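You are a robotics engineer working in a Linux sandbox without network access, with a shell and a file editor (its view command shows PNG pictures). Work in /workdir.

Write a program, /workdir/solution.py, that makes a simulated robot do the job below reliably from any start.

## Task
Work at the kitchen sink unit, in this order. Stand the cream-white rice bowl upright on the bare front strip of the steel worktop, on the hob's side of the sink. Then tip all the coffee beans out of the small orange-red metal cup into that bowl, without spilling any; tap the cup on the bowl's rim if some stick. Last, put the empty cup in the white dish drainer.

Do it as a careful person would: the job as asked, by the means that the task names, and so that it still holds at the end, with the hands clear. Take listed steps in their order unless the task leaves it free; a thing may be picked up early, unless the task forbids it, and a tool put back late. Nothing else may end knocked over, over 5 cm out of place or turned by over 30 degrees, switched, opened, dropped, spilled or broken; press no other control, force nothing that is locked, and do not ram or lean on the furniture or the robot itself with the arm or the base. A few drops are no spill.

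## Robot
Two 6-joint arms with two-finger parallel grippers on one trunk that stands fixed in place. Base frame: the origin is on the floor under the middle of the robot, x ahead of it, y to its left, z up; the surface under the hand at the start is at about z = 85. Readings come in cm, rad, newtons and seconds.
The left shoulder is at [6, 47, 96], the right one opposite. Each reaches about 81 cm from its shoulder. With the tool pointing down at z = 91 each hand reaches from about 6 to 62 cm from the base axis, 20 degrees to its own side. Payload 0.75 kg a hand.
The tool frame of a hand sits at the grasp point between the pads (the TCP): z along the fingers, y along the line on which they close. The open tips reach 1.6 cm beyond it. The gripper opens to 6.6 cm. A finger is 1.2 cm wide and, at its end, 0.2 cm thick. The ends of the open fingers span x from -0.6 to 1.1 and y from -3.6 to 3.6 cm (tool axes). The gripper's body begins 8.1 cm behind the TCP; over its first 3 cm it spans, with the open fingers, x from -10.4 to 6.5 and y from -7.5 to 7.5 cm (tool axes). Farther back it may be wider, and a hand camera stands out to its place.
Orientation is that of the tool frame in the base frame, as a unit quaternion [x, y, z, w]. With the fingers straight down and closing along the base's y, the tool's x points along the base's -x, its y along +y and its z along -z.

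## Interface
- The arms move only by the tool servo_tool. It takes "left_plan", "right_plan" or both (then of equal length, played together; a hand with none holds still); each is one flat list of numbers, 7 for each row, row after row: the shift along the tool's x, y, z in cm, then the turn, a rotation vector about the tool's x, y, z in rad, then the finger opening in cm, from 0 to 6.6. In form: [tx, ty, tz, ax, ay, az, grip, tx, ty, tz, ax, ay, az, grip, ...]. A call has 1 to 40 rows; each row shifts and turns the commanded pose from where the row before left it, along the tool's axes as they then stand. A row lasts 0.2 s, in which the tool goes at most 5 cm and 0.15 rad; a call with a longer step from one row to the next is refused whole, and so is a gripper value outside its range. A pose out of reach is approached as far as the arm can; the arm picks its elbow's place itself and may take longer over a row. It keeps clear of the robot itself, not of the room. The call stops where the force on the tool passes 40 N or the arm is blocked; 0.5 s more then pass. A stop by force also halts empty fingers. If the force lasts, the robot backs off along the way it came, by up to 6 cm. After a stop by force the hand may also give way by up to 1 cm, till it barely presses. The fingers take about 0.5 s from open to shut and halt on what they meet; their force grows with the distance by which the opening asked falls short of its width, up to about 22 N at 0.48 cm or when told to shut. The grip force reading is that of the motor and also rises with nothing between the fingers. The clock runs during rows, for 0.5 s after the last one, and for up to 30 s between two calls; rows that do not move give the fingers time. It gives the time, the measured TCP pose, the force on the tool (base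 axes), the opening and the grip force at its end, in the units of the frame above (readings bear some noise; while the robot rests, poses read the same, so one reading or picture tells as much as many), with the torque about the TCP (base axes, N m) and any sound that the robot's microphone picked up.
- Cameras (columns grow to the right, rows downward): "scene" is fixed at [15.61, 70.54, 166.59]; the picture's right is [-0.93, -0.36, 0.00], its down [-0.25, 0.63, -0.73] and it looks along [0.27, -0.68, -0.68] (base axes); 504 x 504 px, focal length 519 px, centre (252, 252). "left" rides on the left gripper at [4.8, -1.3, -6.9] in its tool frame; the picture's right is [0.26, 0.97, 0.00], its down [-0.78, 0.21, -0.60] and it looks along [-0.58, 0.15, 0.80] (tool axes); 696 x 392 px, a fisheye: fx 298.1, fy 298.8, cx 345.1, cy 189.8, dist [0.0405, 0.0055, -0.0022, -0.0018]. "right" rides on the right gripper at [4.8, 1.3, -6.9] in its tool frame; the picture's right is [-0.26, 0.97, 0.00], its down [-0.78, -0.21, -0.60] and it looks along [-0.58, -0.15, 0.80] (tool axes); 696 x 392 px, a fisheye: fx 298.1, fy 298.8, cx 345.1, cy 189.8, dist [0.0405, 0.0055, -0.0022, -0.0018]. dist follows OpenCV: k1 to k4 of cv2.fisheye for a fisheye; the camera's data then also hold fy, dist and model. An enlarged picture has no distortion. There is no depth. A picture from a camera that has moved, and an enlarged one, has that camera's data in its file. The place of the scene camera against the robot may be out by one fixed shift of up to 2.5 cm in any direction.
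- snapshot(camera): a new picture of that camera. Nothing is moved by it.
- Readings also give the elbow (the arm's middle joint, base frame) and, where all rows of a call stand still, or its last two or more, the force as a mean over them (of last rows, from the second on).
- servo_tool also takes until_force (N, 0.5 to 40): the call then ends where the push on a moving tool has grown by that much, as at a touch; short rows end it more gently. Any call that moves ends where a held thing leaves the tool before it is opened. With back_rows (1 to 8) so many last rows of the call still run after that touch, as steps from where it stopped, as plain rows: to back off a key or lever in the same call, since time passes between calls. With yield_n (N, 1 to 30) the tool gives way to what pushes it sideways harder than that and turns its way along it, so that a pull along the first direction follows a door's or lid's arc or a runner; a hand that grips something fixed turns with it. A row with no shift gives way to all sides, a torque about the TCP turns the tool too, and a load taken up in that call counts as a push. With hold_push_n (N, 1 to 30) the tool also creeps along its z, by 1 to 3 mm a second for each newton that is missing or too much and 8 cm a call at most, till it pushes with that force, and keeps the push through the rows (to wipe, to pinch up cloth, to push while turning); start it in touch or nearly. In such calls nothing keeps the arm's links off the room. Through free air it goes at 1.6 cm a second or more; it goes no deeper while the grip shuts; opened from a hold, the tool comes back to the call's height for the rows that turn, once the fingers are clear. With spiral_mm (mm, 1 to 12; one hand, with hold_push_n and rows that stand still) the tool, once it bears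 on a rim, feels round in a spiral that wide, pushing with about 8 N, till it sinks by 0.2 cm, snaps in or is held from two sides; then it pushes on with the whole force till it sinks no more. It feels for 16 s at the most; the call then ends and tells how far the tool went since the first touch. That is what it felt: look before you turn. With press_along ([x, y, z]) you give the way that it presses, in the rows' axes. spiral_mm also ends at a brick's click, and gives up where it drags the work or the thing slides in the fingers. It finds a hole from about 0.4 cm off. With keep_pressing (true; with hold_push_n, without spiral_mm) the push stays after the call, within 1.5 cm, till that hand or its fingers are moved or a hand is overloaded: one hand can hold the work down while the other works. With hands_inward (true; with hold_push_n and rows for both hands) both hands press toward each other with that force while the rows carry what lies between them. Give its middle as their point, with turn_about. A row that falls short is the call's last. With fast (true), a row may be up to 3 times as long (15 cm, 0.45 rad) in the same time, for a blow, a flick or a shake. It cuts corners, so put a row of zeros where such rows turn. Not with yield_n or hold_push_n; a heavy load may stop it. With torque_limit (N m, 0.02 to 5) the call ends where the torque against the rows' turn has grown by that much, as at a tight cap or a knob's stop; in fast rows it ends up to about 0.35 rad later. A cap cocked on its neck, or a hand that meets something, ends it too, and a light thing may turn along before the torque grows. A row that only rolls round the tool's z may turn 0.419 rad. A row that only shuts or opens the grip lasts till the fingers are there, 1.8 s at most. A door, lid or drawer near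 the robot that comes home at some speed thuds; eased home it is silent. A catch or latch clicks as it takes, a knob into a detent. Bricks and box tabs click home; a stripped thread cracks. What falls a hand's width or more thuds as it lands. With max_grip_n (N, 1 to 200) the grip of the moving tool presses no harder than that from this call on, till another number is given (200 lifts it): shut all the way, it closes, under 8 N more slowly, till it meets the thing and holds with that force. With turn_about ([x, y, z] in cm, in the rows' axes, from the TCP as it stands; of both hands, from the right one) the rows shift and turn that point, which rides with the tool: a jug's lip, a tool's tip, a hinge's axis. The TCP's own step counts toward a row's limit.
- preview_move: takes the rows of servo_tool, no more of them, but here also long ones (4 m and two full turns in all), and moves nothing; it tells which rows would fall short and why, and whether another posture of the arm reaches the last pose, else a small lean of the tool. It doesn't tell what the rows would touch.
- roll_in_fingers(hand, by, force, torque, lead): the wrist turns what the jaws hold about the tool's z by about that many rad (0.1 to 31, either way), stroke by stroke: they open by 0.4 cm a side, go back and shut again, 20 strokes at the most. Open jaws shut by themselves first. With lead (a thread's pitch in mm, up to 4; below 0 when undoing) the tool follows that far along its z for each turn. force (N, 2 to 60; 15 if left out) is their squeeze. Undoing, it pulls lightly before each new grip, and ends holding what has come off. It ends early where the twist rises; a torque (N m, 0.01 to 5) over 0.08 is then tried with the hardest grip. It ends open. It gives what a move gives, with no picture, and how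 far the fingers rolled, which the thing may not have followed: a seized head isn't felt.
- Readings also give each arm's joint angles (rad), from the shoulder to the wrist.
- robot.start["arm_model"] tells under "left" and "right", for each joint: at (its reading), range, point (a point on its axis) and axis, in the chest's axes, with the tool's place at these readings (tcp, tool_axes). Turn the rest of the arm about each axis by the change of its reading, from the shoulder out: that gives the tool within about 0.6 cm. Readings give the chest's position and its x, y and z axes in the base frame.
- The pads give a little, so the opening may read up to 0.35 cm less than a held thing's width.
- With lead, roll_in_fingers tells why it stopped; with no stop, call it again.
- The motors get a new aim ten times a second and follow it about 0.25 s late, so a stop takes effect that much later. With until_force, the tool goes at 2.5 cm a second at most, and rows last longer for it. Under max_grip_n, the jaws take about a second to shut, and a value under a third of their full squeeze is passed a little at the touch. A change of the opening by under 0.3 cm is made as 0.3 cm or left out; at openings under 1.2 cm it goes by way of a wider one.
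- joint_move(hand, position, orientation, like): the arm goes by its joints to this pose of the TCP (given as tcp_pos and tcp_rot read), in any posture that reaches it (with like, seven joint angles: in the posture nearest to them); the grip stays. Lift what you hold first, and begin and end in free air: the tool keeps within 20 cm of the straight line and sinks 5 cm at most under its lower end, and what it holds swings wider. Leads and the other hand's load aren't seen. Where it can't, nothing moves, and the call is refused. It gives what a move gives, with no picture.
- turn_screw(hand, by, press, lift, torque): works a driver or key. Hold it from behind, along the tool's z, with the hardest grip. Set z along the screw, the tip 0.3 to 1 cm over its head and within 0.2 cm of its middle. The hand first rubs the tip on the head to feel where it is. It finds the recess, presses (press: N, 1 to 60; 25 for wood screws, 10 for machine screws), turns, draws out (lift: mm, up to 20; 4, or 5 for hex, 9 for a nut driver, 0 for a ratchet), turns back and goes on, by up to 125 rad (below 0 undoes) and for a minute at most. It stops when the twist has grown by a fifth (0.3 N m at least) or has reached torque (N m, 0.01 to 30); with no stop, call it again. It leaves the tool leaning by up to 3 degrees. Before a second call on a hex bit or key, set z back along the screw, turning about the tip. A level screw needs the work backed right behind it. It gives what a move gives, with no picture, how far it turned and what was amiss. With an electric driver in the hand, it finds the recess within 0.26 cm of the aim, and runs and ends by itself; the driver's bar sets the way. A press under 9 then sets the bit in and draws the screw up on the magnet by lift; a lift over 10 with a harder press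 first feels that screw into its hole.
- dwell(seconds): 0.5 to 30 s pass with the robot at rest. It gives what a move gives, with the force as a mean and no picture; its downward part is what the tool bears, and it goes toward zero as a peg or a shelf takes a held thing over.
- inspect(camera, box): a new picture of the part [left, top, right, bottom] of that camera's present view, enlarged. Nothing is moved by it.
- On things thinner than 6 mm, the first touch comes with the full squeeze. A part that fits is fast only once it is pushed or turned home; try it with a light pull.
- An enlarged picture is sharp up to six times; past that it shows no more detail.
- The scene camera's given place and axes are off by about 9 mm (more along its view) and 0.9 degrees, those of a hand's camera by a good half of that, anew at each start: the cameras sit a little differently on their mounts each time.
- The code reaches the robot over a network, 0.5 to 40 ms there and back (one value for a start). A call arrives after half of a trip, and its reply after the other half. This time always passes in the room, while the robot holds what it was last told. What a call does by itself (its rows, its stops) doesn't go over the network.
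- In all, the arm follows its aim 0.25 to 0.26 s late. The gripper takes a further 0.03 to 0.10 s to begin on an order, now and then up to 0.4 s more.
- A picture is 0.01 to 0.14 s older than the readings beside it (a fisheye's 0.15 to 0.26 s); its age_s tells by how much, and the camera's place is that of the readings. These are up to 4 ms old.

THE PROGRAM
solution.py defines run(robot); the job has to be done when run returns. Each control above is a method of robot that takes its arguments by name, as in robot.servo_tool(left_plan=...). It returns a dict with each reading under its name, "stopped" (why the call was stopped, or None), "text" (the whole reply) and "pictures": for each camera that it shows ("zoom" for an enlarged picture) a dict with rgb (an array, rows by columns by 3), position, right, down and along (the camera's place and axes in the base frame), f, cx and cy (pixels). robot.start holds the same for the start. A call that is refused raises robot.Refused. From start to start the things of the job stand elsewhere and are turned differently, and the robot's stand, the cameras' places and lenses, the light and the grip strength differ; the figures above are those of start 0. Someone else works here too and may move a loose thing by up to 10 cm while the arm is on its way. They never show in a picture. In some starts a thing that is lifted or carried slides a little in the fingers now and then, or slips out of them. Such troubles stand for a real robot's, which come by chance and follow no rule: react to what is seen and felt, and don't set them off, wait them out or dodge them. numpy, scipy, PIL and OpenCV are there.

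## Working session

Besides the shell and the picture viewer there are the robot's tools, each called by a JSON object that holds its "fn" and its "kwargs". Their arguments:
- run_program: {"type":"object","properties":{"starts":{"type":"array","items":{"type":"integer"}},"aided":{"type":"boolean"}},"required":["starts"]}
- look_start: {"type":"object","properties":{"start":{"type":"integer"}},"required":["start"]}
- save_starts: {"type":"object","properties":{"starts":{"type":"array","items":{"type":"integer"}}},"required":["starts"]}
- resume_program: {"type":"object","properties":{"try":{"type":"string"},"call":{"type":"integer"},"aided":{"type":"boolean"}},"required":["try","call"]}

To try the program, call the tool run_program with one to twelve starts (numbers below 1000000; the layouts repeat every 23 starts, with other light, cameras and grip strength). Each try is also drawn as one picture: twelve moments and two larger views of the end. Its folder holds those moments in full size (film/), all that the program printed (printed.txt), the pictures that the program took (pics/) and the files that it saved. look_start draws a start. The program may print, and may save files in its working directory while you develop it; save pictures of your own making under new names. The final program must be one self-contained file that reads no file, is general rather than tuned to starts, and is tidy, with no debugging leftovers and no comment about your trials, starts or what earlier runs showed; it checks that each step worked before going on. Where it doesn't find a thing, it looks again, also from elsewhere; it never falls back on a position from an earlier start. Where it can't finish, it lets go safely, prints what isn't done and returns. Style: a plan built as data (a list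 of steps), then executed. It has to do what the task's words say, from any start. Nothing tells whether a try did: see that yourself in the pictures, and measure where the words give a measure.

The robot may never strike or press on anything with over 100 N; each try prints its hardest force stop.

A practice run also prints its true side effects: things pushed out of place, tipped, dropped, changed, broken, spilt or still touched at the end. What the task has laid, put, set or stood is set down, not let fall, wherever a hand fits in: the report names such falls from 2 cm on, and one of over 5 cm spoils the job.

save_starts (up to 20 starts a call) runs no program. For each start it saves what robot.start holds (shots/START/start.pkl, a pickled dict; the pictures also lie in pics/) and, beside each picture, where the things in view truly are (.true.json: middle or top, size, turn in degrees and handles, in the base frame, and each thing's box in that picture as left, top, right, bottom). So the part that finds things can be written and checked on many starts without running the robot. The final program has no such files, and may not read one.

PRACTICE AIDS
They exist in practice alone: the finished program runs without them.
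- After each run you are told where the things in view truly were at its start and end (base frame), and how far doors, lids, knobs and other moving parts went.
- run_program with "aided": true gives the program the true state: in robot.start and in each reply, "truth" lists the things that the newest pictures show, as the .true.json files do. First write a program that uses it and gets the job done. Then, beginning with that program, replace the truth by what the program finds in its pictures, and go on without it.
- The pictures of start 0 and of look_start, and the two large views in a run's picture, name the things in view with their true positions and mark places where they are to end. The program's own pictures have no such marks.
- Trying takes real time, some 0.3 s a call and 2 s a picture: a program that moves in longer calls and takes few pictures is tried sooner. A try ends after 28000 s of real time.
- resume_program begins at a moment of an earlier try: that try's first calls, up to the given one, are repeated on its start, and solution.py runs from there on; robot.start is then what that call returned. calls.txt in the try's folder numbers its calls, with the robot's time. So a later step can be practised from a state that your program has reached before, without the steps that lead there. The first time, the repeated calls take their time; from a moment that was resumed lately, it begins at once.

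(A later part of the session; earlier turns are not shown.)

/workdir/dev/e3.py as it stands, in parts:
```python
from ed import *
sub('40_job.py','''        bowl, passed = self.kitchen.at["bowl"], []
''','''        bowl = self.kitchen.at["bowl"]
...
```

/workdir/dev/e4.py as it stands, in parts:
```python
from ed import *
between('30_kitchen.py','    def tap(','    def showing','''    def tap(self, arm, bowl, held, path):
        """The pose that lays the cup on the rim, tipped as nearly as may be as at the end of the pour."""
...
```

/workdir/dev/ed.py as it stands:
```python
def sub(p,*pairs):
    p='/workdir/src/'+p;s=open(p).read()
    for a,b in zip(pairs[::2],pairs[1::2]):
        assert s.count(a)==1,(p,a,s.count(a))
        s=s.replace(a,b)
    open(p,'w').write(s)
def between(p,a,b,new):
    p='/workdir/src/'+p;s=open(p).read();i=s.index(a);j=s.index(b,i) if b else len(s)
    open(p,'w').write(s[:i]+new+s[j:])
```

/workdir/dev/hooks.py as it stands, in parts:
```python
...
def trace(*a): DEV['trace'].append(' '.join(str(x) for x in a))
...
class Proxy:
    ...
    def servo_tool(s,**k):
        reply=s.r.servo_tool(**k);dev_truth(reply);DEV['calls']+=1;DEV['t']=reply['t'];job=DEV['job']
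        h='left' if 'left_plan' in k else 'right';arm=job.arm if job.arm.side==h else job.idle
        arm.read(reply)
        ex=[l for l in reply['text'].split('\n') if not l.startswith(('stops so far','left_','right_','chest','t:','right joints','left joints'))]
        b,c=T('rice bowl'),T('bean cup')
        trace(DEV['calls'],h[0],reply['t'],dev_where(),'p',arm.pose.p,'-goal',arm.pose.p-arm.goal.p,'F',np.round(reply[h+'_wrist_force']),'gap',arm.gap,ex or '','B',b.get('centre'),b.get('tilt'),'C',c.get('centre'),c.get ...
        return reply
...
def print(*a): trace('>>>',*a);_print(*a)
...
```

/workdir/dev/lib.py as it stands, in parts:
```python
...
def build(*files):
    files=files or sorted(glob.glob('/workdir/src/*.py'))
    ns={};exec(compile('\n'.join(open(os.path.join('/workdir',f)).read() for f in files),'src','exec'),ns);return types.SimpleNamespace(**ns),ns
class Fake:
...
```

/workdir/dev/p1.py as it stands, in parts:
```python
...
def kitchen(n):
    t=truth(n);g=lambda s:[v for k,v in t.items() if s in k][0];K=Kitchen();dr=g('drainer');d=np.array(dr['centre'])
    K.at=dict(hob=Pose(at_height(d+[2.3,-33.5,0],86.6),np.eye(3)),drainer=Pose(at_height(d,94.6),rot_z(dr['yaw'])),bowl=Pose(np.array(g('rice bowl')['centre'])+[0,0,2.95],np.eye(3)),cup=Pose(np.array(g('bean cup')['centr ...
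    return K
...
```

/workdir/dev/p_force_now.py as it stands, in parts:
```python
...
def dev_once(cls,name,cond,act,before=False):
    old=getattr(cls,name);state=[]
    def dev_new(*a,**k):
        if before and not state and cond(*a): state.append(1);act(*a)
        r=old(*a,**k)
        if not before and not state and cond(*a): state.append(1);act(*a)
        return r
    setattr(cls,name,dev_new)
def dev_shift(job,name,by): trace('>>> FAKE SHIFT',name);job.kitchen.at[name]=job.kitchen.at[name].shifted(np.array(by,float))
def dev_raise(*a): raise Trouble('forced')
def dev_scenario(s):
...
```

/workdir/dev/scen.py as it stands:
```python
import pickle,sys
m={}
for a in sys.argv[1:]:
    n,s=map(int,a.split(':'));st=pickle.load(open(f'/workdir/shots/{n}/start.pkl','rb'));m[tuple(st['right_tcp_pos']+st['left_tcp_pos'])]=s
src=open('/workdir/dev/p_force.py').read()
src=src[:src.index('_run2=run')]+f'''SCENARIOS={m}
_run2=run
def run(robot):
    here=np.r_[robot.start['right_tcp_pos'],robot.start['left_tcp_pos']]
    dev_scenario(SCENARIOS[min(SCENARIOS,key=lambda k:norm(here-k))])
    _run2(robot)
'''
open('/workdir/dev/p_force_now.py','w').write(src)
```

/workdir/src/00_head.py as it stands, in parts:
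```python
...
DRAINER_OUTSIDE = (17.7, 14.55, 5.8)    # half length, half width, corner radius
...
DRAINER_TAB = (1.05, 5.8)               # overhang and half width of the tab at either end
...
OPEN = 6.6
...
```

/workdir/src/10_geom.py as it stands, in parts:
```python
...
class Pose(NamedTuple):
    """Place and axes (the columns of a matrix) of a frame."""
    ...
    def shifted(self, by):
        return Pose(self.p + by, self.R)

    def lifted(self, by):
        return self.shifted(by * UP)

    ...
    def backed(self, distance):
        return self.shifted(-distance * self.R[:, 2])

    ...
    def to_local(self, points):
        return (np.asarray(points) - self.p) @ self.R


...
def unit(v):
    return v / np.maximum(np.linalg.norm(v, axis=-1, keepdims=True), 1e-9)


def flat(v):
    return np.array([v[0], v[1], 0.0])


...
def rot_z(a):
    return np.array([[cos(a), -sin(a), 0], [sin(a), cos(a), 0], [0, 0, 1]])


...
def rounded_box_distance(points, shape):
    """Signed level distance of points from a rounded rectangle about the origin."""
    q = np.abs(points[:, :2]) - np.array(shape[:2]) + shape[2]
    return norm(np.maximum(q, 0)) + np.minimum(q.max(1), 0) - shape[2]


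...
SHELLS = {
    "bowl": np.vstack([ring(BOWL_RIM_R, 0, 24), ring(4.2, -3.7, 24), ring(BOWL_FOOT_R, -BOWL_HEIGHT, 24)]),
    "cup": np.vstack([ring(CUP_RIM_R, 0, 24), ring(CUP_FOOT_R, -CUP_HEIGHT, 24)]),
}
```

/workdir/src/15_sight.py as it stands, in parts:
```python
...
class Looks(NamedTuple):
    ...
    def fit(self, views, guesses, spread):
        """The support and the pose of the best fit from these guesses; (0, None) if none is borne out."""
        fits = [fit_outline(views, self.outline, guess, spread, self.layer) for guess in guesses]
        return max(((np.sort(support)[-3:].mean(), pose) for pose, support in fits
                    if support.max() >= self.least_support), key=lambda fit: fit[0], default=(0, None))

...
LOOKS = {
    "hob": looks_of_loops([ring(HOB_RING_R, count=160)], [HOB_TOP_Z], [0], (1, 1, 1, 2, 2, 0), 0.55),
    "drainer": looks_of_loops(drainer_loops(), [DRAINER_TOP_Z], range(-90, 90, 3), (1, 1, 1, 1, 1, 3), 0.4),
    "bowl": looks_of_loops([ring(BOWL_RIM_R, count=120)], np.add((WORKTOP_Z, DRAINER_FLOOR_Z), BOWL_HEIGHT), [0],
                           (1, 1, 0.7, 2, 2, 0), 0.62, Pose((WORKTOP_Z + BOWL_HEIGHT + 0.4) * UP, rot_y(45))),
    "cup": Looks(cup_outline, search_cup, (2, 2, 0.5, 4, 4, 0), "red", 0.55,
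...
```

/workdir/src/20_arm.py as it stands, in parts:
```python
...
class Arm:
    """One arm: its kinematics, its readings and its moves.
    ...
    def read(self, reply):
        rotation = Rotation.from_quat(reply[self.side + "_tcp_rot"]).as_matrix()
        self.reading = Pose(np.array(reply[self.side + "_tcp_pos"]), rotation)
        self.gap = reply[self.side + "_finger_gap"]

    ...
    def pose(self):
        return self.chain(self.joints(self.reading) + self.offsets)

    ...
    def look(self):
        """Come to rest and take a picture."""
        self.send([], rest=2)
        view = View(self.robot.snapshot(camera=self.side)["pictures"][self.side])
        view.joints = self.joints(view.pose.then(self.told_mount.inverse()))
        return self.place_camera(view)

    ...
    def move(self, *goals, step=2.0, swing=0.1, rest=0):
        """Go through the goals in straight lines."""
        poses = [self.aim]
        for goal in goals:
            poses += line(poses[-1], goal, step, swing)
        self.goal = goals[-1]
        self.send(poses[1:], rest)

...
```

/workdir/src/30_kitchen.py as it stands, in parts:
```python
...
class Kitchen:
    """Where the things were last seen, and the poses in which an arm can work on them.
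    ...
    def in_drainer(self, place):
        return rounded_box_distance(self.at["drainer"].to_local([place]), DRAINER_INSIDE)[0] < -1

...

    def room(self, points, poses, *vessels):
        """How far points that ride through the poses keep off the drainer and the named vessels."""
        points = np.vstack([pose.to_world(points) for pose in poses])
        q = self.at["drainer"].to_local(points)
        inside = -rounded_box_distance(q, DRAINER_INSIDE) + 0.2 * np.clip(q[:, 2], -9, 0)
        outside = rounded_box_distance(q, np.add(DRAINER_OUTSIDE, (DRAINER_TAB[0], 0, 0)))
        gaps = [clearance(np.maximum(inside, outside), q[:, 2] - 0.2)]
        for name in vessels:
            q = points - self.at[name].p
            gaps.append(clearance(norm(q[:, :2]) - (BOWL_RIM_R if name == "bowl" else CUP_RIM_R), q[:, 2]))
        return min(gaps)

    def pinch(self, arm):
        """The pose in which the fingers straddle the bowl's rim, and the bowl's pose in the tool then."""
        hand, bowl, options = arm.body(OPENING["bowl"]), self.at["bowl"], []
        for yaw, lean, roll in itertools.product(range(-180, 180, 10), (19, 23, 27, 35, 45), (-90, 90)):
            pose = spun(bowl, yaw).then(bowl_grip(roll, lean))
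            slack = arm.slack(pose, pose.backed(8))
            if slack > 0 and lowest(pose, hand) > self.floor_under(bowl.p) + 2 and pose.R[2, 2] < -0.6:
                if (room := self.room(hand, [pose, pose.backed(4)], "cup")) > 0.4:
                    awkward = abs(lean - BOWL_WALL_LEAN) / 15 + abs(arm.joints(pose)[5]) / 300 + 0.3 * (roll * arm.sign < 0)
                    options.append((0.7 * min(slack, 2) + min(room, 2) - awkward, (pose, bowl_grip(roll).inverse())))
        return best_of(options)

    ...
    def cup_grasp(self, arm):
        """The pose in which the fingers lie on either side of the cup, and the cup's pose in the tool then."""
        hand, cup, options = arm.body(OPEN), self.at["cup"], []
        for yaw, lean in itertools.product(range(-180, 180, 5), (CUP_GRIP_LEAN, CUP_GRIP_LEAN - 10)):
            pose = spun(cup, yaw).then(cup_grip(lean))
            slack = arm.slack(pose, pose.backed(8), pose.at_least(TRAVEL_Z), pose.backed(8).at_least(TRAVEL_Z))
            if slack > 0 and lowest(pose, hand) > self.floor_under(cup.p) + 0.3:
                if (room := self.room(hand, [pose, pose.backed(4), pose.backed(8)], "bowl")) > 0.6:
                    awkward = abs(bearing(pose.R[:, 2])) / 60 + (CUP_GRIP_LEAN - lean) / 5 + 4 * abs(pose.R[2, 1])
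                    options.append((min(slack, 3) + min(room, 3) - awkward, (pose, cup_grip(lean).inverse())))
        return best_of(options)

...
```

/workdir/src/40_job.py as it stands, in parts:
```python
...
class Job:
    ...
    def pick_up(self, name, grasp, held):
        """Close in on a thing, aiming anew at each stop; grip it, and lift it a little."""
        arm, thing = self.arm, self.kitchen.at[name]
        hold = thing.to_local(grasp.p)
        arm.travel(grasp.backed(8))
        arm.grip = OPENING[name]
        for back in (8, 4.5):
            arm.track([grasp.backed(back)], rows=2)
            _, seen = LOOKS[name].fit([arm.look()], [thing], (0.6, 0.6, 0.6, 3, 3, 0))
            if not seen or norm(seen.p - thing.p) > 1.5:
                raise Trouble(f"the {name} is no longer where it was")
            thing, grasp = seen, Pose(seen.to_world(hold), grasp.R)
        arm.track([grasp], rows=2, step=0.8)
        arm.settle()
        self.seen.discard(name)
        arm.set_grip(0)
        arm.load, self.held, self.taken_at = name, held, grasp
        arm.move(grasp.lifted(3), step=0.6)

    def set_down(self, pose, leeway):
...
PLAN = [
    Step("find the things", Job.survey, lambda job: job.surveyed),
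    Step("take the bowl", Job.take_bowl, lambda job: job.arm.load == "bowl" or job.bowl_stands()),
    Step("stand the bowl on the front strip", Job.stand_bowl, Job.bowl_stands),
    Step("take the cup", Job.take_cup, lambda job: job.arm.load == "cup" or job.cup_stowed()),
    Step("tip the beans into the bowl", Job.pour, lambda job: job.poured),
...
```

View /tmp/s.png

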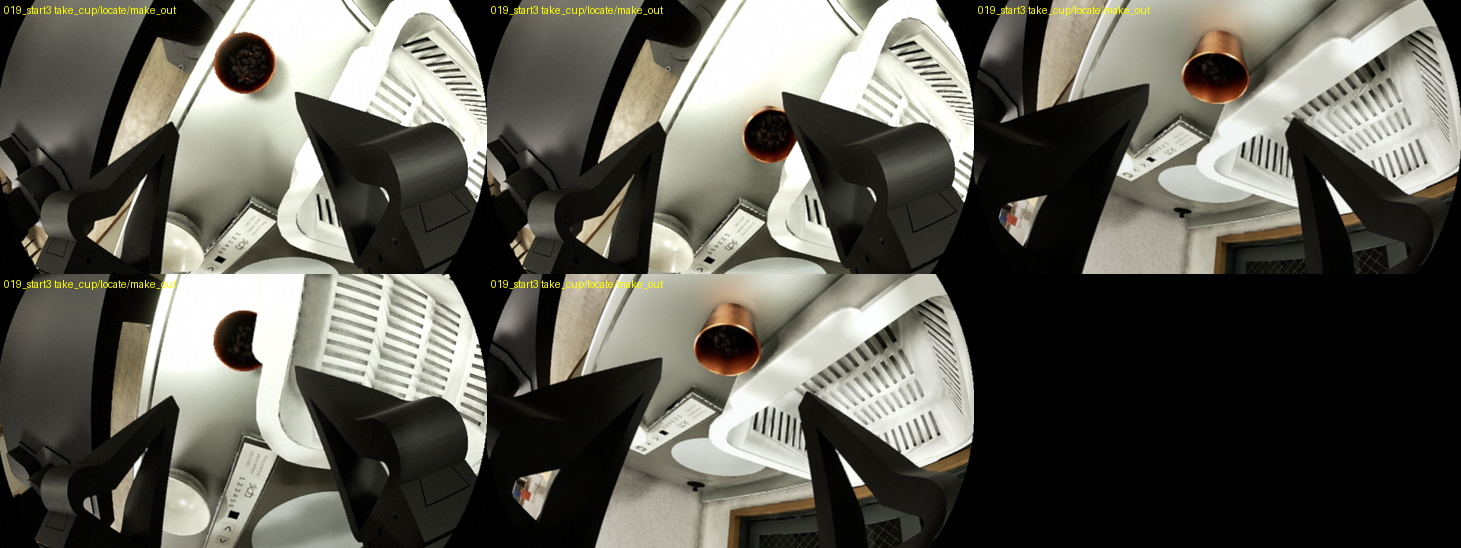

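```bash
cd /workdir/dev; cat p1.py; python3 - <<'EOF'
from ed import *
sub('30_kitchen.py','''    def room(self, points, poses, *vessels):
        """How far points that ride through the poses keep off the drainer and the named vessels."""
''','''    def room(self, points, poses, *vessels, under_rim=0.0):
        """How far points that ride through the poses keep off the drainer and the named vessels.

        Low points may go by under_rim beneath the drainer's overhanging rim.
        """
''','''        outside = rounded_box_distance(q, np.add(DRAINER_OUTSIDE, (DRAINER_TAB[0], 0, 0)))
''','''        outside = rounded_box_distance(q, np.add(DRAINER_OUTSIDE, (DRAINER_TAB[0], 0, 0)))
        outside += under_rim * (q[:, 2] < -3)
''','''    def pinch(self, arm):
''','''    def way_out(self, name):
        """The level shift that draws a vessel on the worktop out from under the drainer's rim."""
        thing = self.at[name]
        lack = 0 if self.in_drainer(thing.p) else max(0.0, 1.5 - self.room(SHELLS[name], [thing]))
        return lack * unit(flat(thing.p - self.at["drainer"].p))

    def pinch(self, arm):
''','''[pose, pose.backed(4), pose.backed(8)], "bowl")) > 0.6:''','''[pose, pose.backed(4), pose.backed(8)], "bowl", under_rim=2.5)) > 0.6:''')
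sub('40_job.py','''        arm.load, self.held, self.taken_at = name, held, grasp
        arm.move(grasp.lifted(3), step=0.6)
''','''        arm.load, self.held, self.taken_at = name, held, grasp.shifted(self.kitchen.way_out(name))
        arm.move(grasp.lifted(1), self.taken_at.lifted(1.5), self.taken_at.lifted(3), step=0.6)
''','''            _, seen = LOOKS[name].fit([arm.look()], [thing], (0.6, 0.6, 0.6, 3, 3, 0))
''','''            _, seen = half_hidden.fit([arm.look()], [thing], (0.6, 0.6, 0.6, 3, 3, 0))
''','''        hold = thing.to_local(grasp.p)
''','''        hold, half_hidden = thing.to_local(grasp.p), LOOKS[name]._replace(least_support=0.45)
''')
EOF
grep -h -B3 "no longer" ../runs/019_start8/trace.txt | grep fit
cat > p3.py <<'EOF'
from lib import *
S,ns=build()
for dx,dy in ((0,0),(-5,0),(0,-10),(-5,-10)):
    k=S.Kitchen();arm=S.Arm(Fake(),'right')
    k.at['drainer']=S.Pose(np.array([59.7+dx,2.7+dy,94.6]),S.rot_z(8));k.at['bowl']=S.Pose(np.array([37.5+dx,-30+dy,90.9]),np.eye(3))
    print(dx,dy)
    for x in np.arange(43,30,-2.):
        row=''
        for y in np.arange(20,-23,-2.):
            k.at['cup']=S.Pose(np.array([x+dx,y+dy,90.1]),np.eye(3))
            row+='#' if k.room(S.SHELLS['cup'],[k.at['cup']],under_rim=2.5)<0 else '.' if k.cup_grasp(arm) else 'X'
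        print(x,row)
EOF
python3 p3.py
```

```text
from lib import *
import json,time
m,ns=build();globals().update(ns)
np.set_printoptions(precision=1,suppress=True,linewidth=200)
def truth(n):
    out={}
    for f in glob.glob(f'/workdir/shots/{n}/**/*.true.json',recursive=True):
        d=json.load(open(f))
        for t in (d if isinstance(d,list) else d.get('things',d)): out[t['name']]=t
    return out
def kitchen(n):
    t=truth(n);g=lambda s:[v for k,v in t.items() if s in k][0];K=Kitchen();dr=g('drainer');d=np.array(dr['centre'])
    K.at=dict(hob=Pose(at_height(d+[2.3,-33.5,0],86.6),np.eye(3)),drainer=Pose(at_height(d,94.6),rot_z(dr['yaw'])),bowl=Pose(np.array(g('rice bowl')['centre'])+[0,0,2.95],np.eye(3)),cup=Pose(np.array(g('bean cup')['centre'])+[0,0,2.5],np.eye(3)))
    return K
d=lambda x:None if x is None else '%s %.0f/%.0f'%(x.p,bearing(x.R[:,2]),angle_between(x.R[:,2],-UP))
if __name__=='__main__':
  for n in map(int,sys.argv[1:]):
    K=kitchen(n);arms=[Arm(Fake(n),s) for s in('right','left')];t=time.time()
    P=[a for a in arms if K.cup_grasp(a) and K.stowage(a,SQUARE_GRIP)]
    for a in arms:
        r=K.bowl_move(a,P)
        if r: break
    spot=r[2].then(r[1]);K.at['bowl']=spot=Pose(spot.p,np.eye(3));out=[n,a.side[0],d(r[0]),'spot',spot.p,d(r[2])]
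    for a in P:
        s=K.pour(a,spot,SQUARE_GRIP);o=arms[1-arms.index(a)]
        if s:
            sh=[K.showing(a,o,SQUARE_GRIP,e) for e in (45,35,55)];a.gap=5.2
            out+=[a.side[0],'grasp',d(K.cup_grasp(a)[0])[-6:],s,'show',[(x and int(a.slack(x)),int(o.slack(y))) for x,y in sh],'tap',d(K.tap(a,spot,SQUARE_GRIP,pour_path(spot,SQUARE_GRIP,*s)))[-7:]]
    print(*out,'%.0fs'%(time.time()-t))
      fit [59.1   3.97 91.5 ] tilt 6 shift [ 0.25 -0.05 -0.14] support [0.47]
      fit [ 32.75 -12.97  90.38] tilt 3 shift [-0.24 -0.26 -0.01] support [0.17]
0 0
43.0 XXX#############.....X
41.0 XXXX#######..........X
39.0 XX...................X
37.0 X.....................
35.0 ......................
33.0 ......................
31.0 ......................
-5 0
43.0 XXX#############.....X
41.0 XXXX#######..........X
39.0 X....................X
37.0 ......................
35.0 ......................
33.0 ......................
31.0 ......................
0 -10
43.0 .XX#############.....X
41.0 ...X#######..........X
39.0 .....................X
37.0 ......................
35.0 ......................
33.0 ......................
31.0 ......................
-5 -10
43.0 .XX#############.....X
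41.0 ....#######..........X
39.0 .....................X
37.0 ......................
35.0 ......................
33.0 ......................
31.0 ......................
```

```bash
cd /workdir/dev; python3 - <<'EOF'
from ed import *
sub('40_job.py','least_support=0.45','least_support=0.55')
s=open('p_force.py').read()
s=s.replace("    setattr(cls,name,dev_new)\n","    setattr(cls,name,dev_new)\n    PLAN[:]=[st._replace(action=dev_new) if st.action is old else st for st in PLAN]\n")
s=s.replace("_run2=run","""    if s==11:
        global POUR_TILT
        POUR_TILT=108
        dev_once(Job,'empty_cup',lambda j:True,lambda j:globals().__setitem__('POUR_TILT',130),True)
    if s==12:
        def dev_slack(j,*a):
            j.arm.move(j.arm.goal.lifted(3.5),rest=2);trace('>>> FORCED SLACK');j.arm.robot.servo_tool(right_plan=[0,0,0,0,0,0,OPEN]*4);j.arm.robot.servo_tool(right_plan=[0,0,-1.5,0,0,0,OPEN]*3+[0,0,0,0,0,0,0]*4+[0,0,1.5,0,0,0,0]*3)
        dev_once(Job,'pick_up',lambda j,n,*a:n=='cup',dev_slack)
_run2=run""",1)
open('p_force.py','w').write(s)
EOF
cd ..; python3 dev/scen.py 3:3 4:4 11:4 12:4 6:6 14:11 15:11 16:12; ./mk.sh dev/hooks.py dev/p_force_now.py
```

```text
1426 solution.py
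```

{"fn": "run_program", "kwargs": {"starts": [3,4,11,12,6,14,15,16], "aided": true}}

```text
start 3: the program ran to its end; ended at 291 s after 211 calls; force stops 0; side effects: none; picture: runs/020_start3/film.png
truly, at the start (base frame, cm): rice bowl middle [56.0, 2.9, 89.0], turned 0.0 degrees; steel worktop top [37.0, -28.0, 85.0], turned 0.0 degrees; coffee bean cup middle [33.8, -0.7, 87.5], turned -176.0 degrees; dish drainer middle [59.7, 2.7, 90.1], turned 8.0 degrees; induction hob lower button middle [46.7, -33.2, 86.6], slid to -0.0 (shut 0.0, open 0.2); induction hob higher button middle [46.7, -37.2, 86.6], slid to -0.0 (shut 0.0, open 0.2); drip tub middle [59.7, 2.7, 89.6], turned 8.0 degrees
truly, at the end (base frame, cm): rice bowl middle [37.5, -28.0, 88.0], turned 12.0 degrees; steel worktop top [37.0, -28.0, 85.0], turned 0.0 degrees; coffee bean cup middle [59.2, 5.9, 88.7], turned -132.0 degrees; dish drainer middle [59.7, 2.7, 90.1], turned 8.0 degrees; kitchen light switch middle [26.3, -78.3, 122.3], turned to 5.0 degrees (shut -5.0, open 5.0); induction hob power button middle [46.7, -42.2, 86.6], slid to -0.0 (shut 0.0, open 0.2); induction hob higher button middle [46.7, -37.2, 86.6], slid to -0.0 (shut 0.0, open 0.2); induction hob lower button middle [46.7, -33.2, 86.6], slid to -0.0 (shut 0.0, open 0.2); kitchen tap spout middle [63.8, 34.3, 97.7], turned to 0.0 degrees (shut -35.0, open 35.0)
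truly, parts that move: induction hob lower button slides from 0 (shut) to 2 (open) mm: -0 at the start, -0 to -0 on the way, -0 at the end; induction hob higher button slides from 0 (shut) to 2 (open) mm: -0 at the start, -0 to -0 on the way, -0 at the end; kitchen tap spout turns from -35 (shut) to 35 (open) degrees: 0 at the start, 0 to 0 on the way, 0 at the end; induction hob power button slides from 0 (shut) to 2 (open) mm: -0 at the start, -0 to -0 on the way, -0 at the end; kitchen tap lever turns from 0 (shut) to 25 (open) degrees: -0 at the start, -0 to -0 on the way, -0 at the end; kitchen tap heat collar turns from -40 (shut) to 40 (open) degrees: -0 at the start, -0 to -0 on the way, -0 at the end; kitchen light switch turns from -5 (shut) to 5 (open) degrees: 5 at the start, 5 to 5 on the way, 5 at the end
scenario 3
Trouble, trying to take the cup: the cup is not between the fingers.
The job is done.

start 4: the program ran to its end; ended at 324 s after 232 calls; force stops 0; side effects: bean cup tipped; picture: runs/020_start4/film.png
truly, at the start (base frame, cm): rice bowl middle [56.0, -2.1, 89.0], turned 0.0 degrees; steel worktop top [37.0, -33.0, 85.0], turned 0.0 degrees; coffee bean cup middle [33.6, -4.1, 87.5], turned 123.0 degrees; dish drainer middle [59.7, -2.3, 90.1], turned 8.0 degrees; kitchen tap spout middle [63.8, 29.3, 97.7], turned to 0.0 degrees (shut -35.0, open 35.0); induction hob lower button middle [46.7, -38.2, 86.6], slid to -0.0 (shut 0.0, open 0.2)
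truly, at the end (base frame, cm): rice bowl middle [37.5, -33.4, 88.0], turned -47.0 degrees; coffee bean cup middle [66.1, 3.0, 88.7], turned -37.0 degrees; dish drainer middle [59.7, -2.3, 90.1], turned 8.0 degrees; induction hob higher button middle [46.7, -42.2, 86.6], slid to -0.0 (shut 0.0, open 0.2); induction hob power button middle [46.7, -47.2, 86.6], slid to -0.0 (shut 0.0, open 0.2); induction hob lower button middle [46.7, -38.2, 86.6], slid to -0.0 (shut 0.0, open 0.2); kitchen light switch middle [26.3, -83.3, 122.3], turned to 5.0 degrees (shut -5.0, open 5.0)
truly, parts that move: kitchen tap spout turns from -35 (shut) to 35 (open) degrees: 0 at the start, 0 to 0 on the way, 0 at the end; induction hob lower button slides from 0 (shut) to 2 (open) mm: -0 at the start, -0 to -0 on the way, -0 at the end; induction hob higher button slides from 0 (shut) to 2 (open) mm: -0 at the start, -0 to -0 on the way, -0 at the end; induction hob power button slides from 0 (shut) to 2 (open) mm: -0 at the start, -0 to -0 on the way, -0 at the end; kitchen tap lever turns from 0 (shut) to 25 (open) degrees: -0 at the start, -0 to -0 on the way, -0 at the end; window crescent latch turns from 0 (shut) to 170 (open) degrees: -0 at the start, -0 to -0 on the way, -0 at the end; kitchen tap heat collar turns from -40 (shut) to 40 (open) degrees: -0 at the start, -0 to -0 on the way, -0 at the end; kitchen light switch turns from -5 (shut) to 5 (open) degrees: 5 at the start, 5 to 5 on the way, 5 at the end
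scenario 4
Trouble, trying to put the cup in the drainer: the cup is not between the fingers.
Trouble, trying to take the cup: the cup is no longer where it was.
The job is done.

start 11: the program ran to its end; ended at 333 s after 214 calls; force stops 0; side effects: bean cup tipped; bean cup was dropped, not set down; picture: runs/020_start11/film.png
truly, at the start (base frame, cm): rice bowl middle [56.0, 2.9, 89.0], turned 0.0 degrees; steel worktop top [37.0, -28.0, 85.0], turned 0.0 degrees; coffee bean cup middle [31.7, -5.5, 87.8], turned 82.0 degrees; dish drainer middle [59.7, 2.7, 90.1], turned 8.0 degrees; kitchen tap spout middle [63.8, 34.3, 97.7], turned to 0.0 degrees (shut -35.0, open 35.0); induction hob lower button middle [46.7, -33.2, 86.6], slid to -0.0 (shut 0.0, open 0.2); induction hob higher button middle [46.7, -37.2, 86.6], slid to -0.0 (shut 0.0, open 0.2)
truly, at the end (base frame, cm): rice bowl middle [37.5, -28.5, 88.0], turned -42.0 degrees; coffee bean cup middle [36.7, -20.6, 87.5], turned -45.0 degrees; dish drainer middle [59.7, 2.7, 90.1], turned 8.0 degrees; kitchen light switch middle [26.3, -78.3, 122.3], turned to 5.0 degrees (shut -5.0, open 5.0); induction hob power button middle [46.7, -42.2, 86.6], slid to -0.0 (shut 0.0, open 0.2); induction hob higher button middle [46.7, -37.2, 86.6], slid to -0.0 (shut 0.0, open 0.2); induction hob lower button middle [46.7, -33.2, 86.6], slid to -0.0 (shut 0.0, open 0.2); kitchen tap spout middle [63.8, 34.3, 97.7], turned to 0.0 degrees (shut -35.0, open 35.0)
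truly, parts that move: kitchen tap spout turns from -35 (shut) to 35 (open) degrees: 0 at the start, 0 to 0 on the way, 0 at the end; induction hob lower button slides from 0 (shut) to 2 (open) mm: -0 at the start, -0 to -0 on the way, -0 at the end; induction hob higher button slides from 0 (shut) to 2 (open) mm: -0 at the start, -0 to -0 on the way, -0 at the end; induction hob power button slides from 0 (shut) to 2 (open) mm: -0 at the start, -0 to -0 on the way, -0 at the end; kitchen tap lever turns from 0 (shut) to 25 (open) degrees: -0 at the start, -0 to -0 on the way, -0 at the end; kitchen light switch turns from -5 (shut) to 5 (open) degrees: 5 at the start, 5 to 5 on the way, 5 at the end
scenario 4
Trouble, trying to put the cup in the drainer: the cup is not between the fingers.
Trouble, trying to take the cup: the cup is no longer where it was.
Trouble, trying to take the cup: the cup is no longer where it was.
Trouble, trying to take the cup: the cup is no longer where it was.
Trouble, trying to take the cup: the cup is no longer where it was.
Not done: take the cup; put the cup in the drainer; see the beans in the bowl.

start 12: the program ran to its end; ended at 545 s after 343 calls; force stops 0; side effects: bean cup tipped; bean cup was dropped, not set down; picture: runs/020_start12/film.png
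truly, at the start (base frame, cm): rice bowl middle [51.0, 2.9, 89.0], turned 0.0 degrees; steel worktop top [32.0, -28.0, 85.0], turned 0.0 degrees; coffee bean cup middle [28.1, -7.5, 87.5], turned 140.0 degrees; dish drainer middle [54.7, 2.7, 90.1], turned 8.0 degrees; induction hob lower button middle [41.7, -33.2, 86.6], slid to -0.0 (shut 0.0, open 0.2); drip tub middle [54.7, 2.7, 89.6], turned 8.0 degrees; induction hob higher button middle [41.7, -37.2, 86.6], slid to -0.0 (shut 0.0, open 0.2); kitchen tap spout middle [58.8, 34.3, 97.7], turned to 0.0 degrees (shut -35.0, open 35.0); induction hob power button middle [41.7, -42.2, 86.6], slid to -0.0 (shut 0.0, open 0.2)
truly, at the end (base frame, cm): rice bowl middle [32.3, -28.3, 88.0], turned -37.0 degrees; steel worktop top [32.0, -28.0, 85.0], turned 0.0 degrees; coffee bean cup middle [33.0, -0.4, 87.6], turned 134.0 degrees; dish drainer middle [54.7, 2.7, 90.1], turned 8.0 degrees; induction hob power button middle [41.7, -42.2, 86.6], slid to -0.0 (shut 0.0, open 0.2); induction hob higher button middle [41.7, -37.2, 86.6], slid to -0.0 (shut 0.0, open 0.2); kitchen light switch middle [21.3, -78.3, 122.3], turned to 5.0 degrees (shut -5.0, open 5.0); induction hob lower button middle [41.7, -33.2, 86.6], slid to -0.0 (shut 0.0, open 0.2); kitchen tap spout middle [58.8, 34.3, 97.7], turned to 0.0 degrees (shut -35.0, open 35.0)
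truly, parts that move: induction hob lower button slides from 0 (shut) to 2 (open) mm: -0 at the start, -0 to -0 on the way, -0 at the end; induction hob higher button slides from 0 (shut) to 2 (open) mm: -0 at the start, -0 to -0 on the way, -0 at the end; kitchen tap spout turns from -35 (shut) to 35 (open) degrees: 0 at the start, 0 to 0 on the way, 0 at the end; induction hob power button slides from 0 (shut) to 2 (open) mm: -0 at the start, -0 to -0 on the way, -0 at the end; kitchen tap lever turns from 0 (shut) to 25 (open) degrees: -0 at the start, -0 to -0 on the way, -0 at the end; kitchen light switch turns from -5 (shut) to 5 (open) degrees: 5 at the start, 5 to 5 on the way, 5 at the end; kitchen tap heat collar turns from -40 (shut) to 40 (open) degrees: -0 at the start, -40 to -0 on the way, -40 at the end
scenario 4
Trouble, trying to put the cup in the drainer: the cup is not between the fingers.
Trouble, trying to take the cup: the right arm has no way to grip the cup.
Trouble, trying to take the bowl: the left arm has no way to move the bowl.
Trouble, trying to take the cup: the right arm has no way to grip the cup.
Trouble, trying to take the bowl: the left arm has no way to move the bowl.
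Trouble, trying to take the cup: the right arm has no way to grip the cup.
Not done: find the things; take the cup; put the cup in the drainer; see the beans in the bowl.

start 6: the program ran to its end; ended at 599 s after 422 calls; force stops 0; side effects: none; picture: runs/020_start6/film.png
truly, at the start (base frame, cm): rice bowl middle [56.0, -7.1, 89.0], turned 0.0 degrees; steel worktop top [37.0, -38.0, 85.0], turned 0.0 degrees; coffee bean cup middle [32.7, -1.5, 87.7], turned -11.0 degrees; dish drainer middle [59.7, -7.3, 90.1], turned 8.0 degrees; induction hob lower button middle [46.7, -43.2, 86.6], slid to -0.0 (shut 0.0, open 0.2); drip tub middle [59.7, -7.3, 89.6], turned 8.0 degrees; kitchen tap spout middle [63.8, 24.3, 97.7], turned to 0.0 degrees (shut -35.0, open 35.0); induction hob higher button middle [46.7, -47.2, 86.6], slid to -0.0 (shut 0.0, open 0.2)
truly, at the end (base frame, cm): rice bowl middle [37.7, -38.0, 88.0], turned 1.0 degrees; steel worktop top [37.0, -38.0, 85.0], turned 0.0 degrees; coffee bean cup middle [63.0, -7.1, 88.6], turned -23.0 degrees; dish drainer middle [59.7, -7.3, 90.1], turned 8.0 degrees; induction hob lower button middle [46.7, -43.2, 86.6], slid to -0.0 (shut 0.0, open 0.2); induction hob higher button middle [46.7, -47.2, 86.6], slid to -0.0 (shut 0.0, open 0.2); induction hob power button middle [46.7, -52.2, 86.6], slid to -0.0 (shut 0.0, open 0.2)
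truly, parts that move: induction hob lower button slides from 0 (shut) to 2 (open) mm: -0 at the start, -0 to -0 on the way, -0 at the end; kitchen tap spout turns from -35 (shut) to 35 (open) degrees: 0 at the start, 0 to 0 on the way, 0 at the end; induction hob higher button slides from 0 (shut) to 2 (open) mm: -0 at the start, -0 to -0 on the way, -0 at the end; induction hob power button slides from 0 (shut) to 2 (open) mm: -0 at the start, -0 to -0 on the way, -0 at the end; kitchen tap lever turns from 0 (shut) to 25 (open) degrees: -0 at the start, -0 to -0 on the way, -0 at the end; towel ring turns from 0 (shut) to 90 (open) degrees: -0 at the start, -0 to -0 on the way, -0 at the end; kitchen light switch turns from -5 (shut) to 5 (open) degrees: 5 at the start, 5 to 5 on the way, 5 at the end; kitchen tap heat collar turns from -40 (shut) to 40 (open) degrees: -0 at the start, -0 to -0 on the way, -0 at the end
scenario 6
Trouble, trying to take the bowl: the right arm has no way to move the bowl.
Trouble, trying to take the cup: the cup is no longer where it was.
Trouble, trying to put the cup in the drainer: the left arm has no way to set the cup in the drainer.
The job is done.

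start 14: the program ran to its end; ended at 581 s after 397 calls; force stops 0; side effects: none; picture: runs/020_start14/film.png
truly, at the start (base frame, cm): rice bowl middle [51.0, -2.1, 89.0], turned 0.0 degrees; steel worktop top [32.0, -33.0, 85.0], turned 0.0 degrees; coffee bean cup middle [27.8, -5.9, 87.7], turned -127.0 degrees; dish drainer middle [54.7, -2.3, 90.1], turned 8.0 degrees; induction hob lower button middle [41.7, -38.2, 86.6], slid to -0.0 (shut 0.0, open 0.2); kitchen tap spout middle [58.8, 29.3, 97.7], turned to 0.0 degrees (shut -35.0, open 35.0); induction hob higher button middle [41.7, -42.2, 86.6], slid to -0.0 (shut 0.0, open 0.2); induction hob power button middle [41.7, -47.2, 86.6], slid to -0.0 (shut 0.0, open 0.2); drip tub middle [54.7, -2.3, 89.6], turned 8.0 degrees
truly, at the end (base frame, cm): rice bowl middle [32.0, -32.9, 88.0], turned -87.0 degrees; steel worktop top [32.0, -33.0, 85.0], turned 0.0 degrees; coffee bean cup middle [57.6, -5.5, 88.5], turned -143.0 degrees; dish drainer middle [53.9, -3.4, 90.1], turned 10.0 degrees; induction hob higher button middle [41.7, -42.2, 86.6], slid to -0.0 (shut 0.0, open 0.2); induction hob power button middle [41.7, -47.2, 86.6], slid to -0.0 (shut 0.0, open 0.2); induction hob lower button middle [41.7, -38.2, 86.6], slid to -0.0 (shut 0.0, open 0.2); kitchen light switch middle [21.3, -83.3, 122.3], turned to 5.0 degrees (shut -5.0, open 5.0); kitchen tap spout middle [58.7, 29.6, 97.7], turned to -0.8 degrees (shut -35.0, open 35.0)
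truly, parts that move: induction hob lower button slides from 0 (shut) to 2 (open) mm: -0 at the start, -0 to -0 on the way, -0 at the end; kitchen tap spout turns from -35 (shut) to 35 (open) degrees: 0 at the start, -0.8 to 0 on the way, -0.8 at the end; induction hob higher button slides from 0 (shut) to 2 (open) mm: -0 at the start, -0 to -0 on the way, -0 at the end; induction hob power button slides from 0 (shut) to 2 (open) mm: -0 at the start, -0 to -0 on the way, -0 at the end; kitchen tap lever turns from 0 (shut) to 25 (open) degrees: -0 at the start, -0 to -0 on the way, -0 at the end; kitchen tap heat collar turns from -40 (shut) to 40 (open) degrees: -0 at the start, -0 to -0 on the way, -0 at the end; towel ring turns from 0 (shut) to 90 (open) degrees: -0 at the start, -0 to -0 on the way, -0 at the end; window crescent latch turns from 0 (shut) to 170 (open) degrees: -0 at the start, -0 to -0 on the way, -0 at the end
scenario 11
Trouble, trying to take the bowl: the bowl is not between the fingers.
Trouble, trying to take the bowl: the bowl is no longer where it was.
Trouble, trying to take the bowl: the right arm has no way to move the bowl.
Trouble, trying to take the bowl: the left arm has no way to move the bowl.
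The job is done.

start 15: the program ran to its end; ended at 333 s after 245 calls; force stops 0; side effects: none; picture: runs/020_start15/film.png
truly, at the start (base frame, cm): rice bowl middle [51.0, -2.1, 89.0], turned 0.0 degrees; steel worktop top [32.0, -33.0, 85.0], turned 0.0 degrees; coffee bean cup middle [26.9, -13.9, 87.8], turned -76.0 degrees; dish drainer middle [54.7, -2.3, 90.1], turned 8.0 degrees; induction hob lower button middle [41.7, -38.2, 86.6], slid to -0.0 (shut 0.0, open 0.2); kitchen tap spout middle [58.8, 29.3, 97.7], turned to 0.0 degrees (shut -35.0, open 35.0); induction hob higher button middle [41.7, -42.2, 86.6], slid to -0.0 (shut 0.0, open 0.2); induction hob power button middle [41.7, -47.2, 86.6], slid to -0.0 (shut 0.0, open 0.2); drip tub middle [54.7, -2.3, 89.6], turned 8.0 degrees
truly, at the end (base frame, cm): rice bowl middle [32.3, -33.4, 88.0], turned -66.0 degrees; steel worktop top [32.0, -33.0, 85.0], turned 0.0 degrees; coffee bean cup middle [62.1, 0.3, 88.6], turned -87.0 degrees; dish drainer middle [54.7, -2.3, 90.1], turned 8.0 degrees; induction hob higher button middle [41.7, -42.2, 86.6], slid to -0.0 (shut 0.0, open 0.2); induction hob power button middle [41.7, -47.2, 86.6], slid to -0.0 (shut 0.0, open 0.2); induction hob lower button middle [41.7, -38.2, 86.6], slid to -0.0 (shut 0.0, open 0.2); kitchen light switch middle [21.3, -83.3, 122.3], turned to 5.0 degrees (shut -5.0, open 5.0); kitchen tap spout middle [58.8, 29.3, 97.7], turned to 0.0 degrees (shut -35.0, open 35.0)
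truly, parts that move: induction hob lower button slides from 0 (shut) to 2 (open) mm: -0 at the start, -0 to -0 on the way, -0 at the end; kitchen tap spout turns from -35 (shut) to 35 (open) degrees: 0 at the start, 0 to 0 on the way, 0 at the end; induction hob higher button slides from 0 (shut) to 2 (open) mm: -0 at the start, -0 to -0 on the way, -0 at the end; induction hob power button slides from 0 (shut) to 2 (open) mm: -0 at the start, -0 to -0 on the way, -0 at the end; kitchen tap lever turns from 0 (shut) to 25 (open) degrees: -0 at the start, -0 to -0 on the way, -0 at the end; kitchen tap heat collar turns from -40 (shut) to 40 (open) degrees: -0 at the start, -0 to -0 on the way, -0 at the end; window crescent latch turns from 0 (shut) to 170 (open) degrees: -0 at the start, -0 to -0 on the way, -0 at the end; kitchen light switch turns from -5 (shut) to 5 (open) degrees: 5 at the start, 5 to 5 on the way, 5 at the end
scenario 11
The job is done.

start 16: the program ran to its end; ended at 510 s after 339 calls; force stops 0; side effects: bean cup tipped; spilled 2 ml, and the words allow no drop; something was spilt; picture: runs/020_start16/film.png
truly, at the start (base frame, cm): rice bowl middle [51.0, -2.1, 89.0], turned 0.0 degrees; steel worktop top [32.0, -33.0, 85.0], turned 0.0 degrees; coffee bean cup middle [28.1, -14.6, 87.5], turned -8.0 degrees; dish drainer middle [54.7, -2.3, 90.1], turned 8.0 degrees; induction hob lower button middle [41.7, -38.2, 86.6], slid to -0.0 (shut 0.0, open 0.2); kitchen tap spout middle [58.8, 29.3, 97.7], turned to 0.0 degrees (shut -35.0, open 35.0); induction hob higher button middle [41.7, -42.2, 86.6], slid to -0.0 (shut 0.0, open 0.2); induction hob power button middle [41.7, -47.2, 86.6],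 slid to -0.0 (shut 0.0, open 0.2); drip tub middle [54.7, -2.3, 89.6], turned 8.0 degrees
truly, at the end (base frame, cm): rice bowl middle [32.5, -35.7, 88.0], turned -72.0 degrees; steel worktop top [32.0, -33.0, 85.0], turned 0.0 degrees; coffee bean cup middle [26.3, -16.3, 87.8], turned -34.0 degrees; dish drainer middle [54.7, -2.3, 90.1], turned 8.0 degrees; induction hob higher button middle [41.7, -42.2, 86.6], slid to -0.0 (shut 0.0, open 0.2); induction hob power button middle [41.7, -47.2, 86.6], slid to -0.0 (shut 0.0, open 0.2); induction hob lower button middle [41.7, -38.2, 86.6], slid to -0.0 (shut 0.0, open 0.2); kitchen tap spout middle [58.8, 29.3, 97.7], turned to 0.0 degrees (shut -35.0, open 35.0)
truly, parts that move: induction hob lower button slides from 0 (shut) to 2 (open) mm: -0 at the start, -0 to -0 on the way, -0 at the end; kitchen tap spout turns from -35 (shut) to 35 (open) degrees: 0 at the start, 0 to 0 on the way, 0 at the end; induction hob higher button slides from 0 (shut) to 2 (open) mm: -0 at the start, -0 to -0 on the way, -0 at the end; induction hob power button slides from 0 (shut) to 2 (open) mm: -0 at the start, -0 to -0 on the way, -0 at the end; kitchen tap lever turns from 0 (shut) to 25 (open) degrees: -0 at the start, -0 to -0 on the way, -0 at the end
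scenario 12
Trouble, trying to take the cup: the cup is not between the fingers.
Trouble, trying to tip the beans into the bowl: the cup cannot be poured as it is held.
Trouble, trying to tip the beans into the bowl: the right arm was stopped: out of reach.
Trouble, trying to take the bowl: the right arm was stopped: out of reach.
Trouble, trying to tip the beans into the bowl: the right arm was stopped: out of reach.
Trouble, trying to take the bowl: the right arm was stopped: out of reach.
Trouble, trying to tip the beans into the bowl: the right arm was stopped: out of reach.
Not done: take the bowl; stand the bowl on the front strip; take the cup; tip the beans into the bowl; get the last bean out of the cup; put the cup in the drainer; see the beans in the bowl.
```

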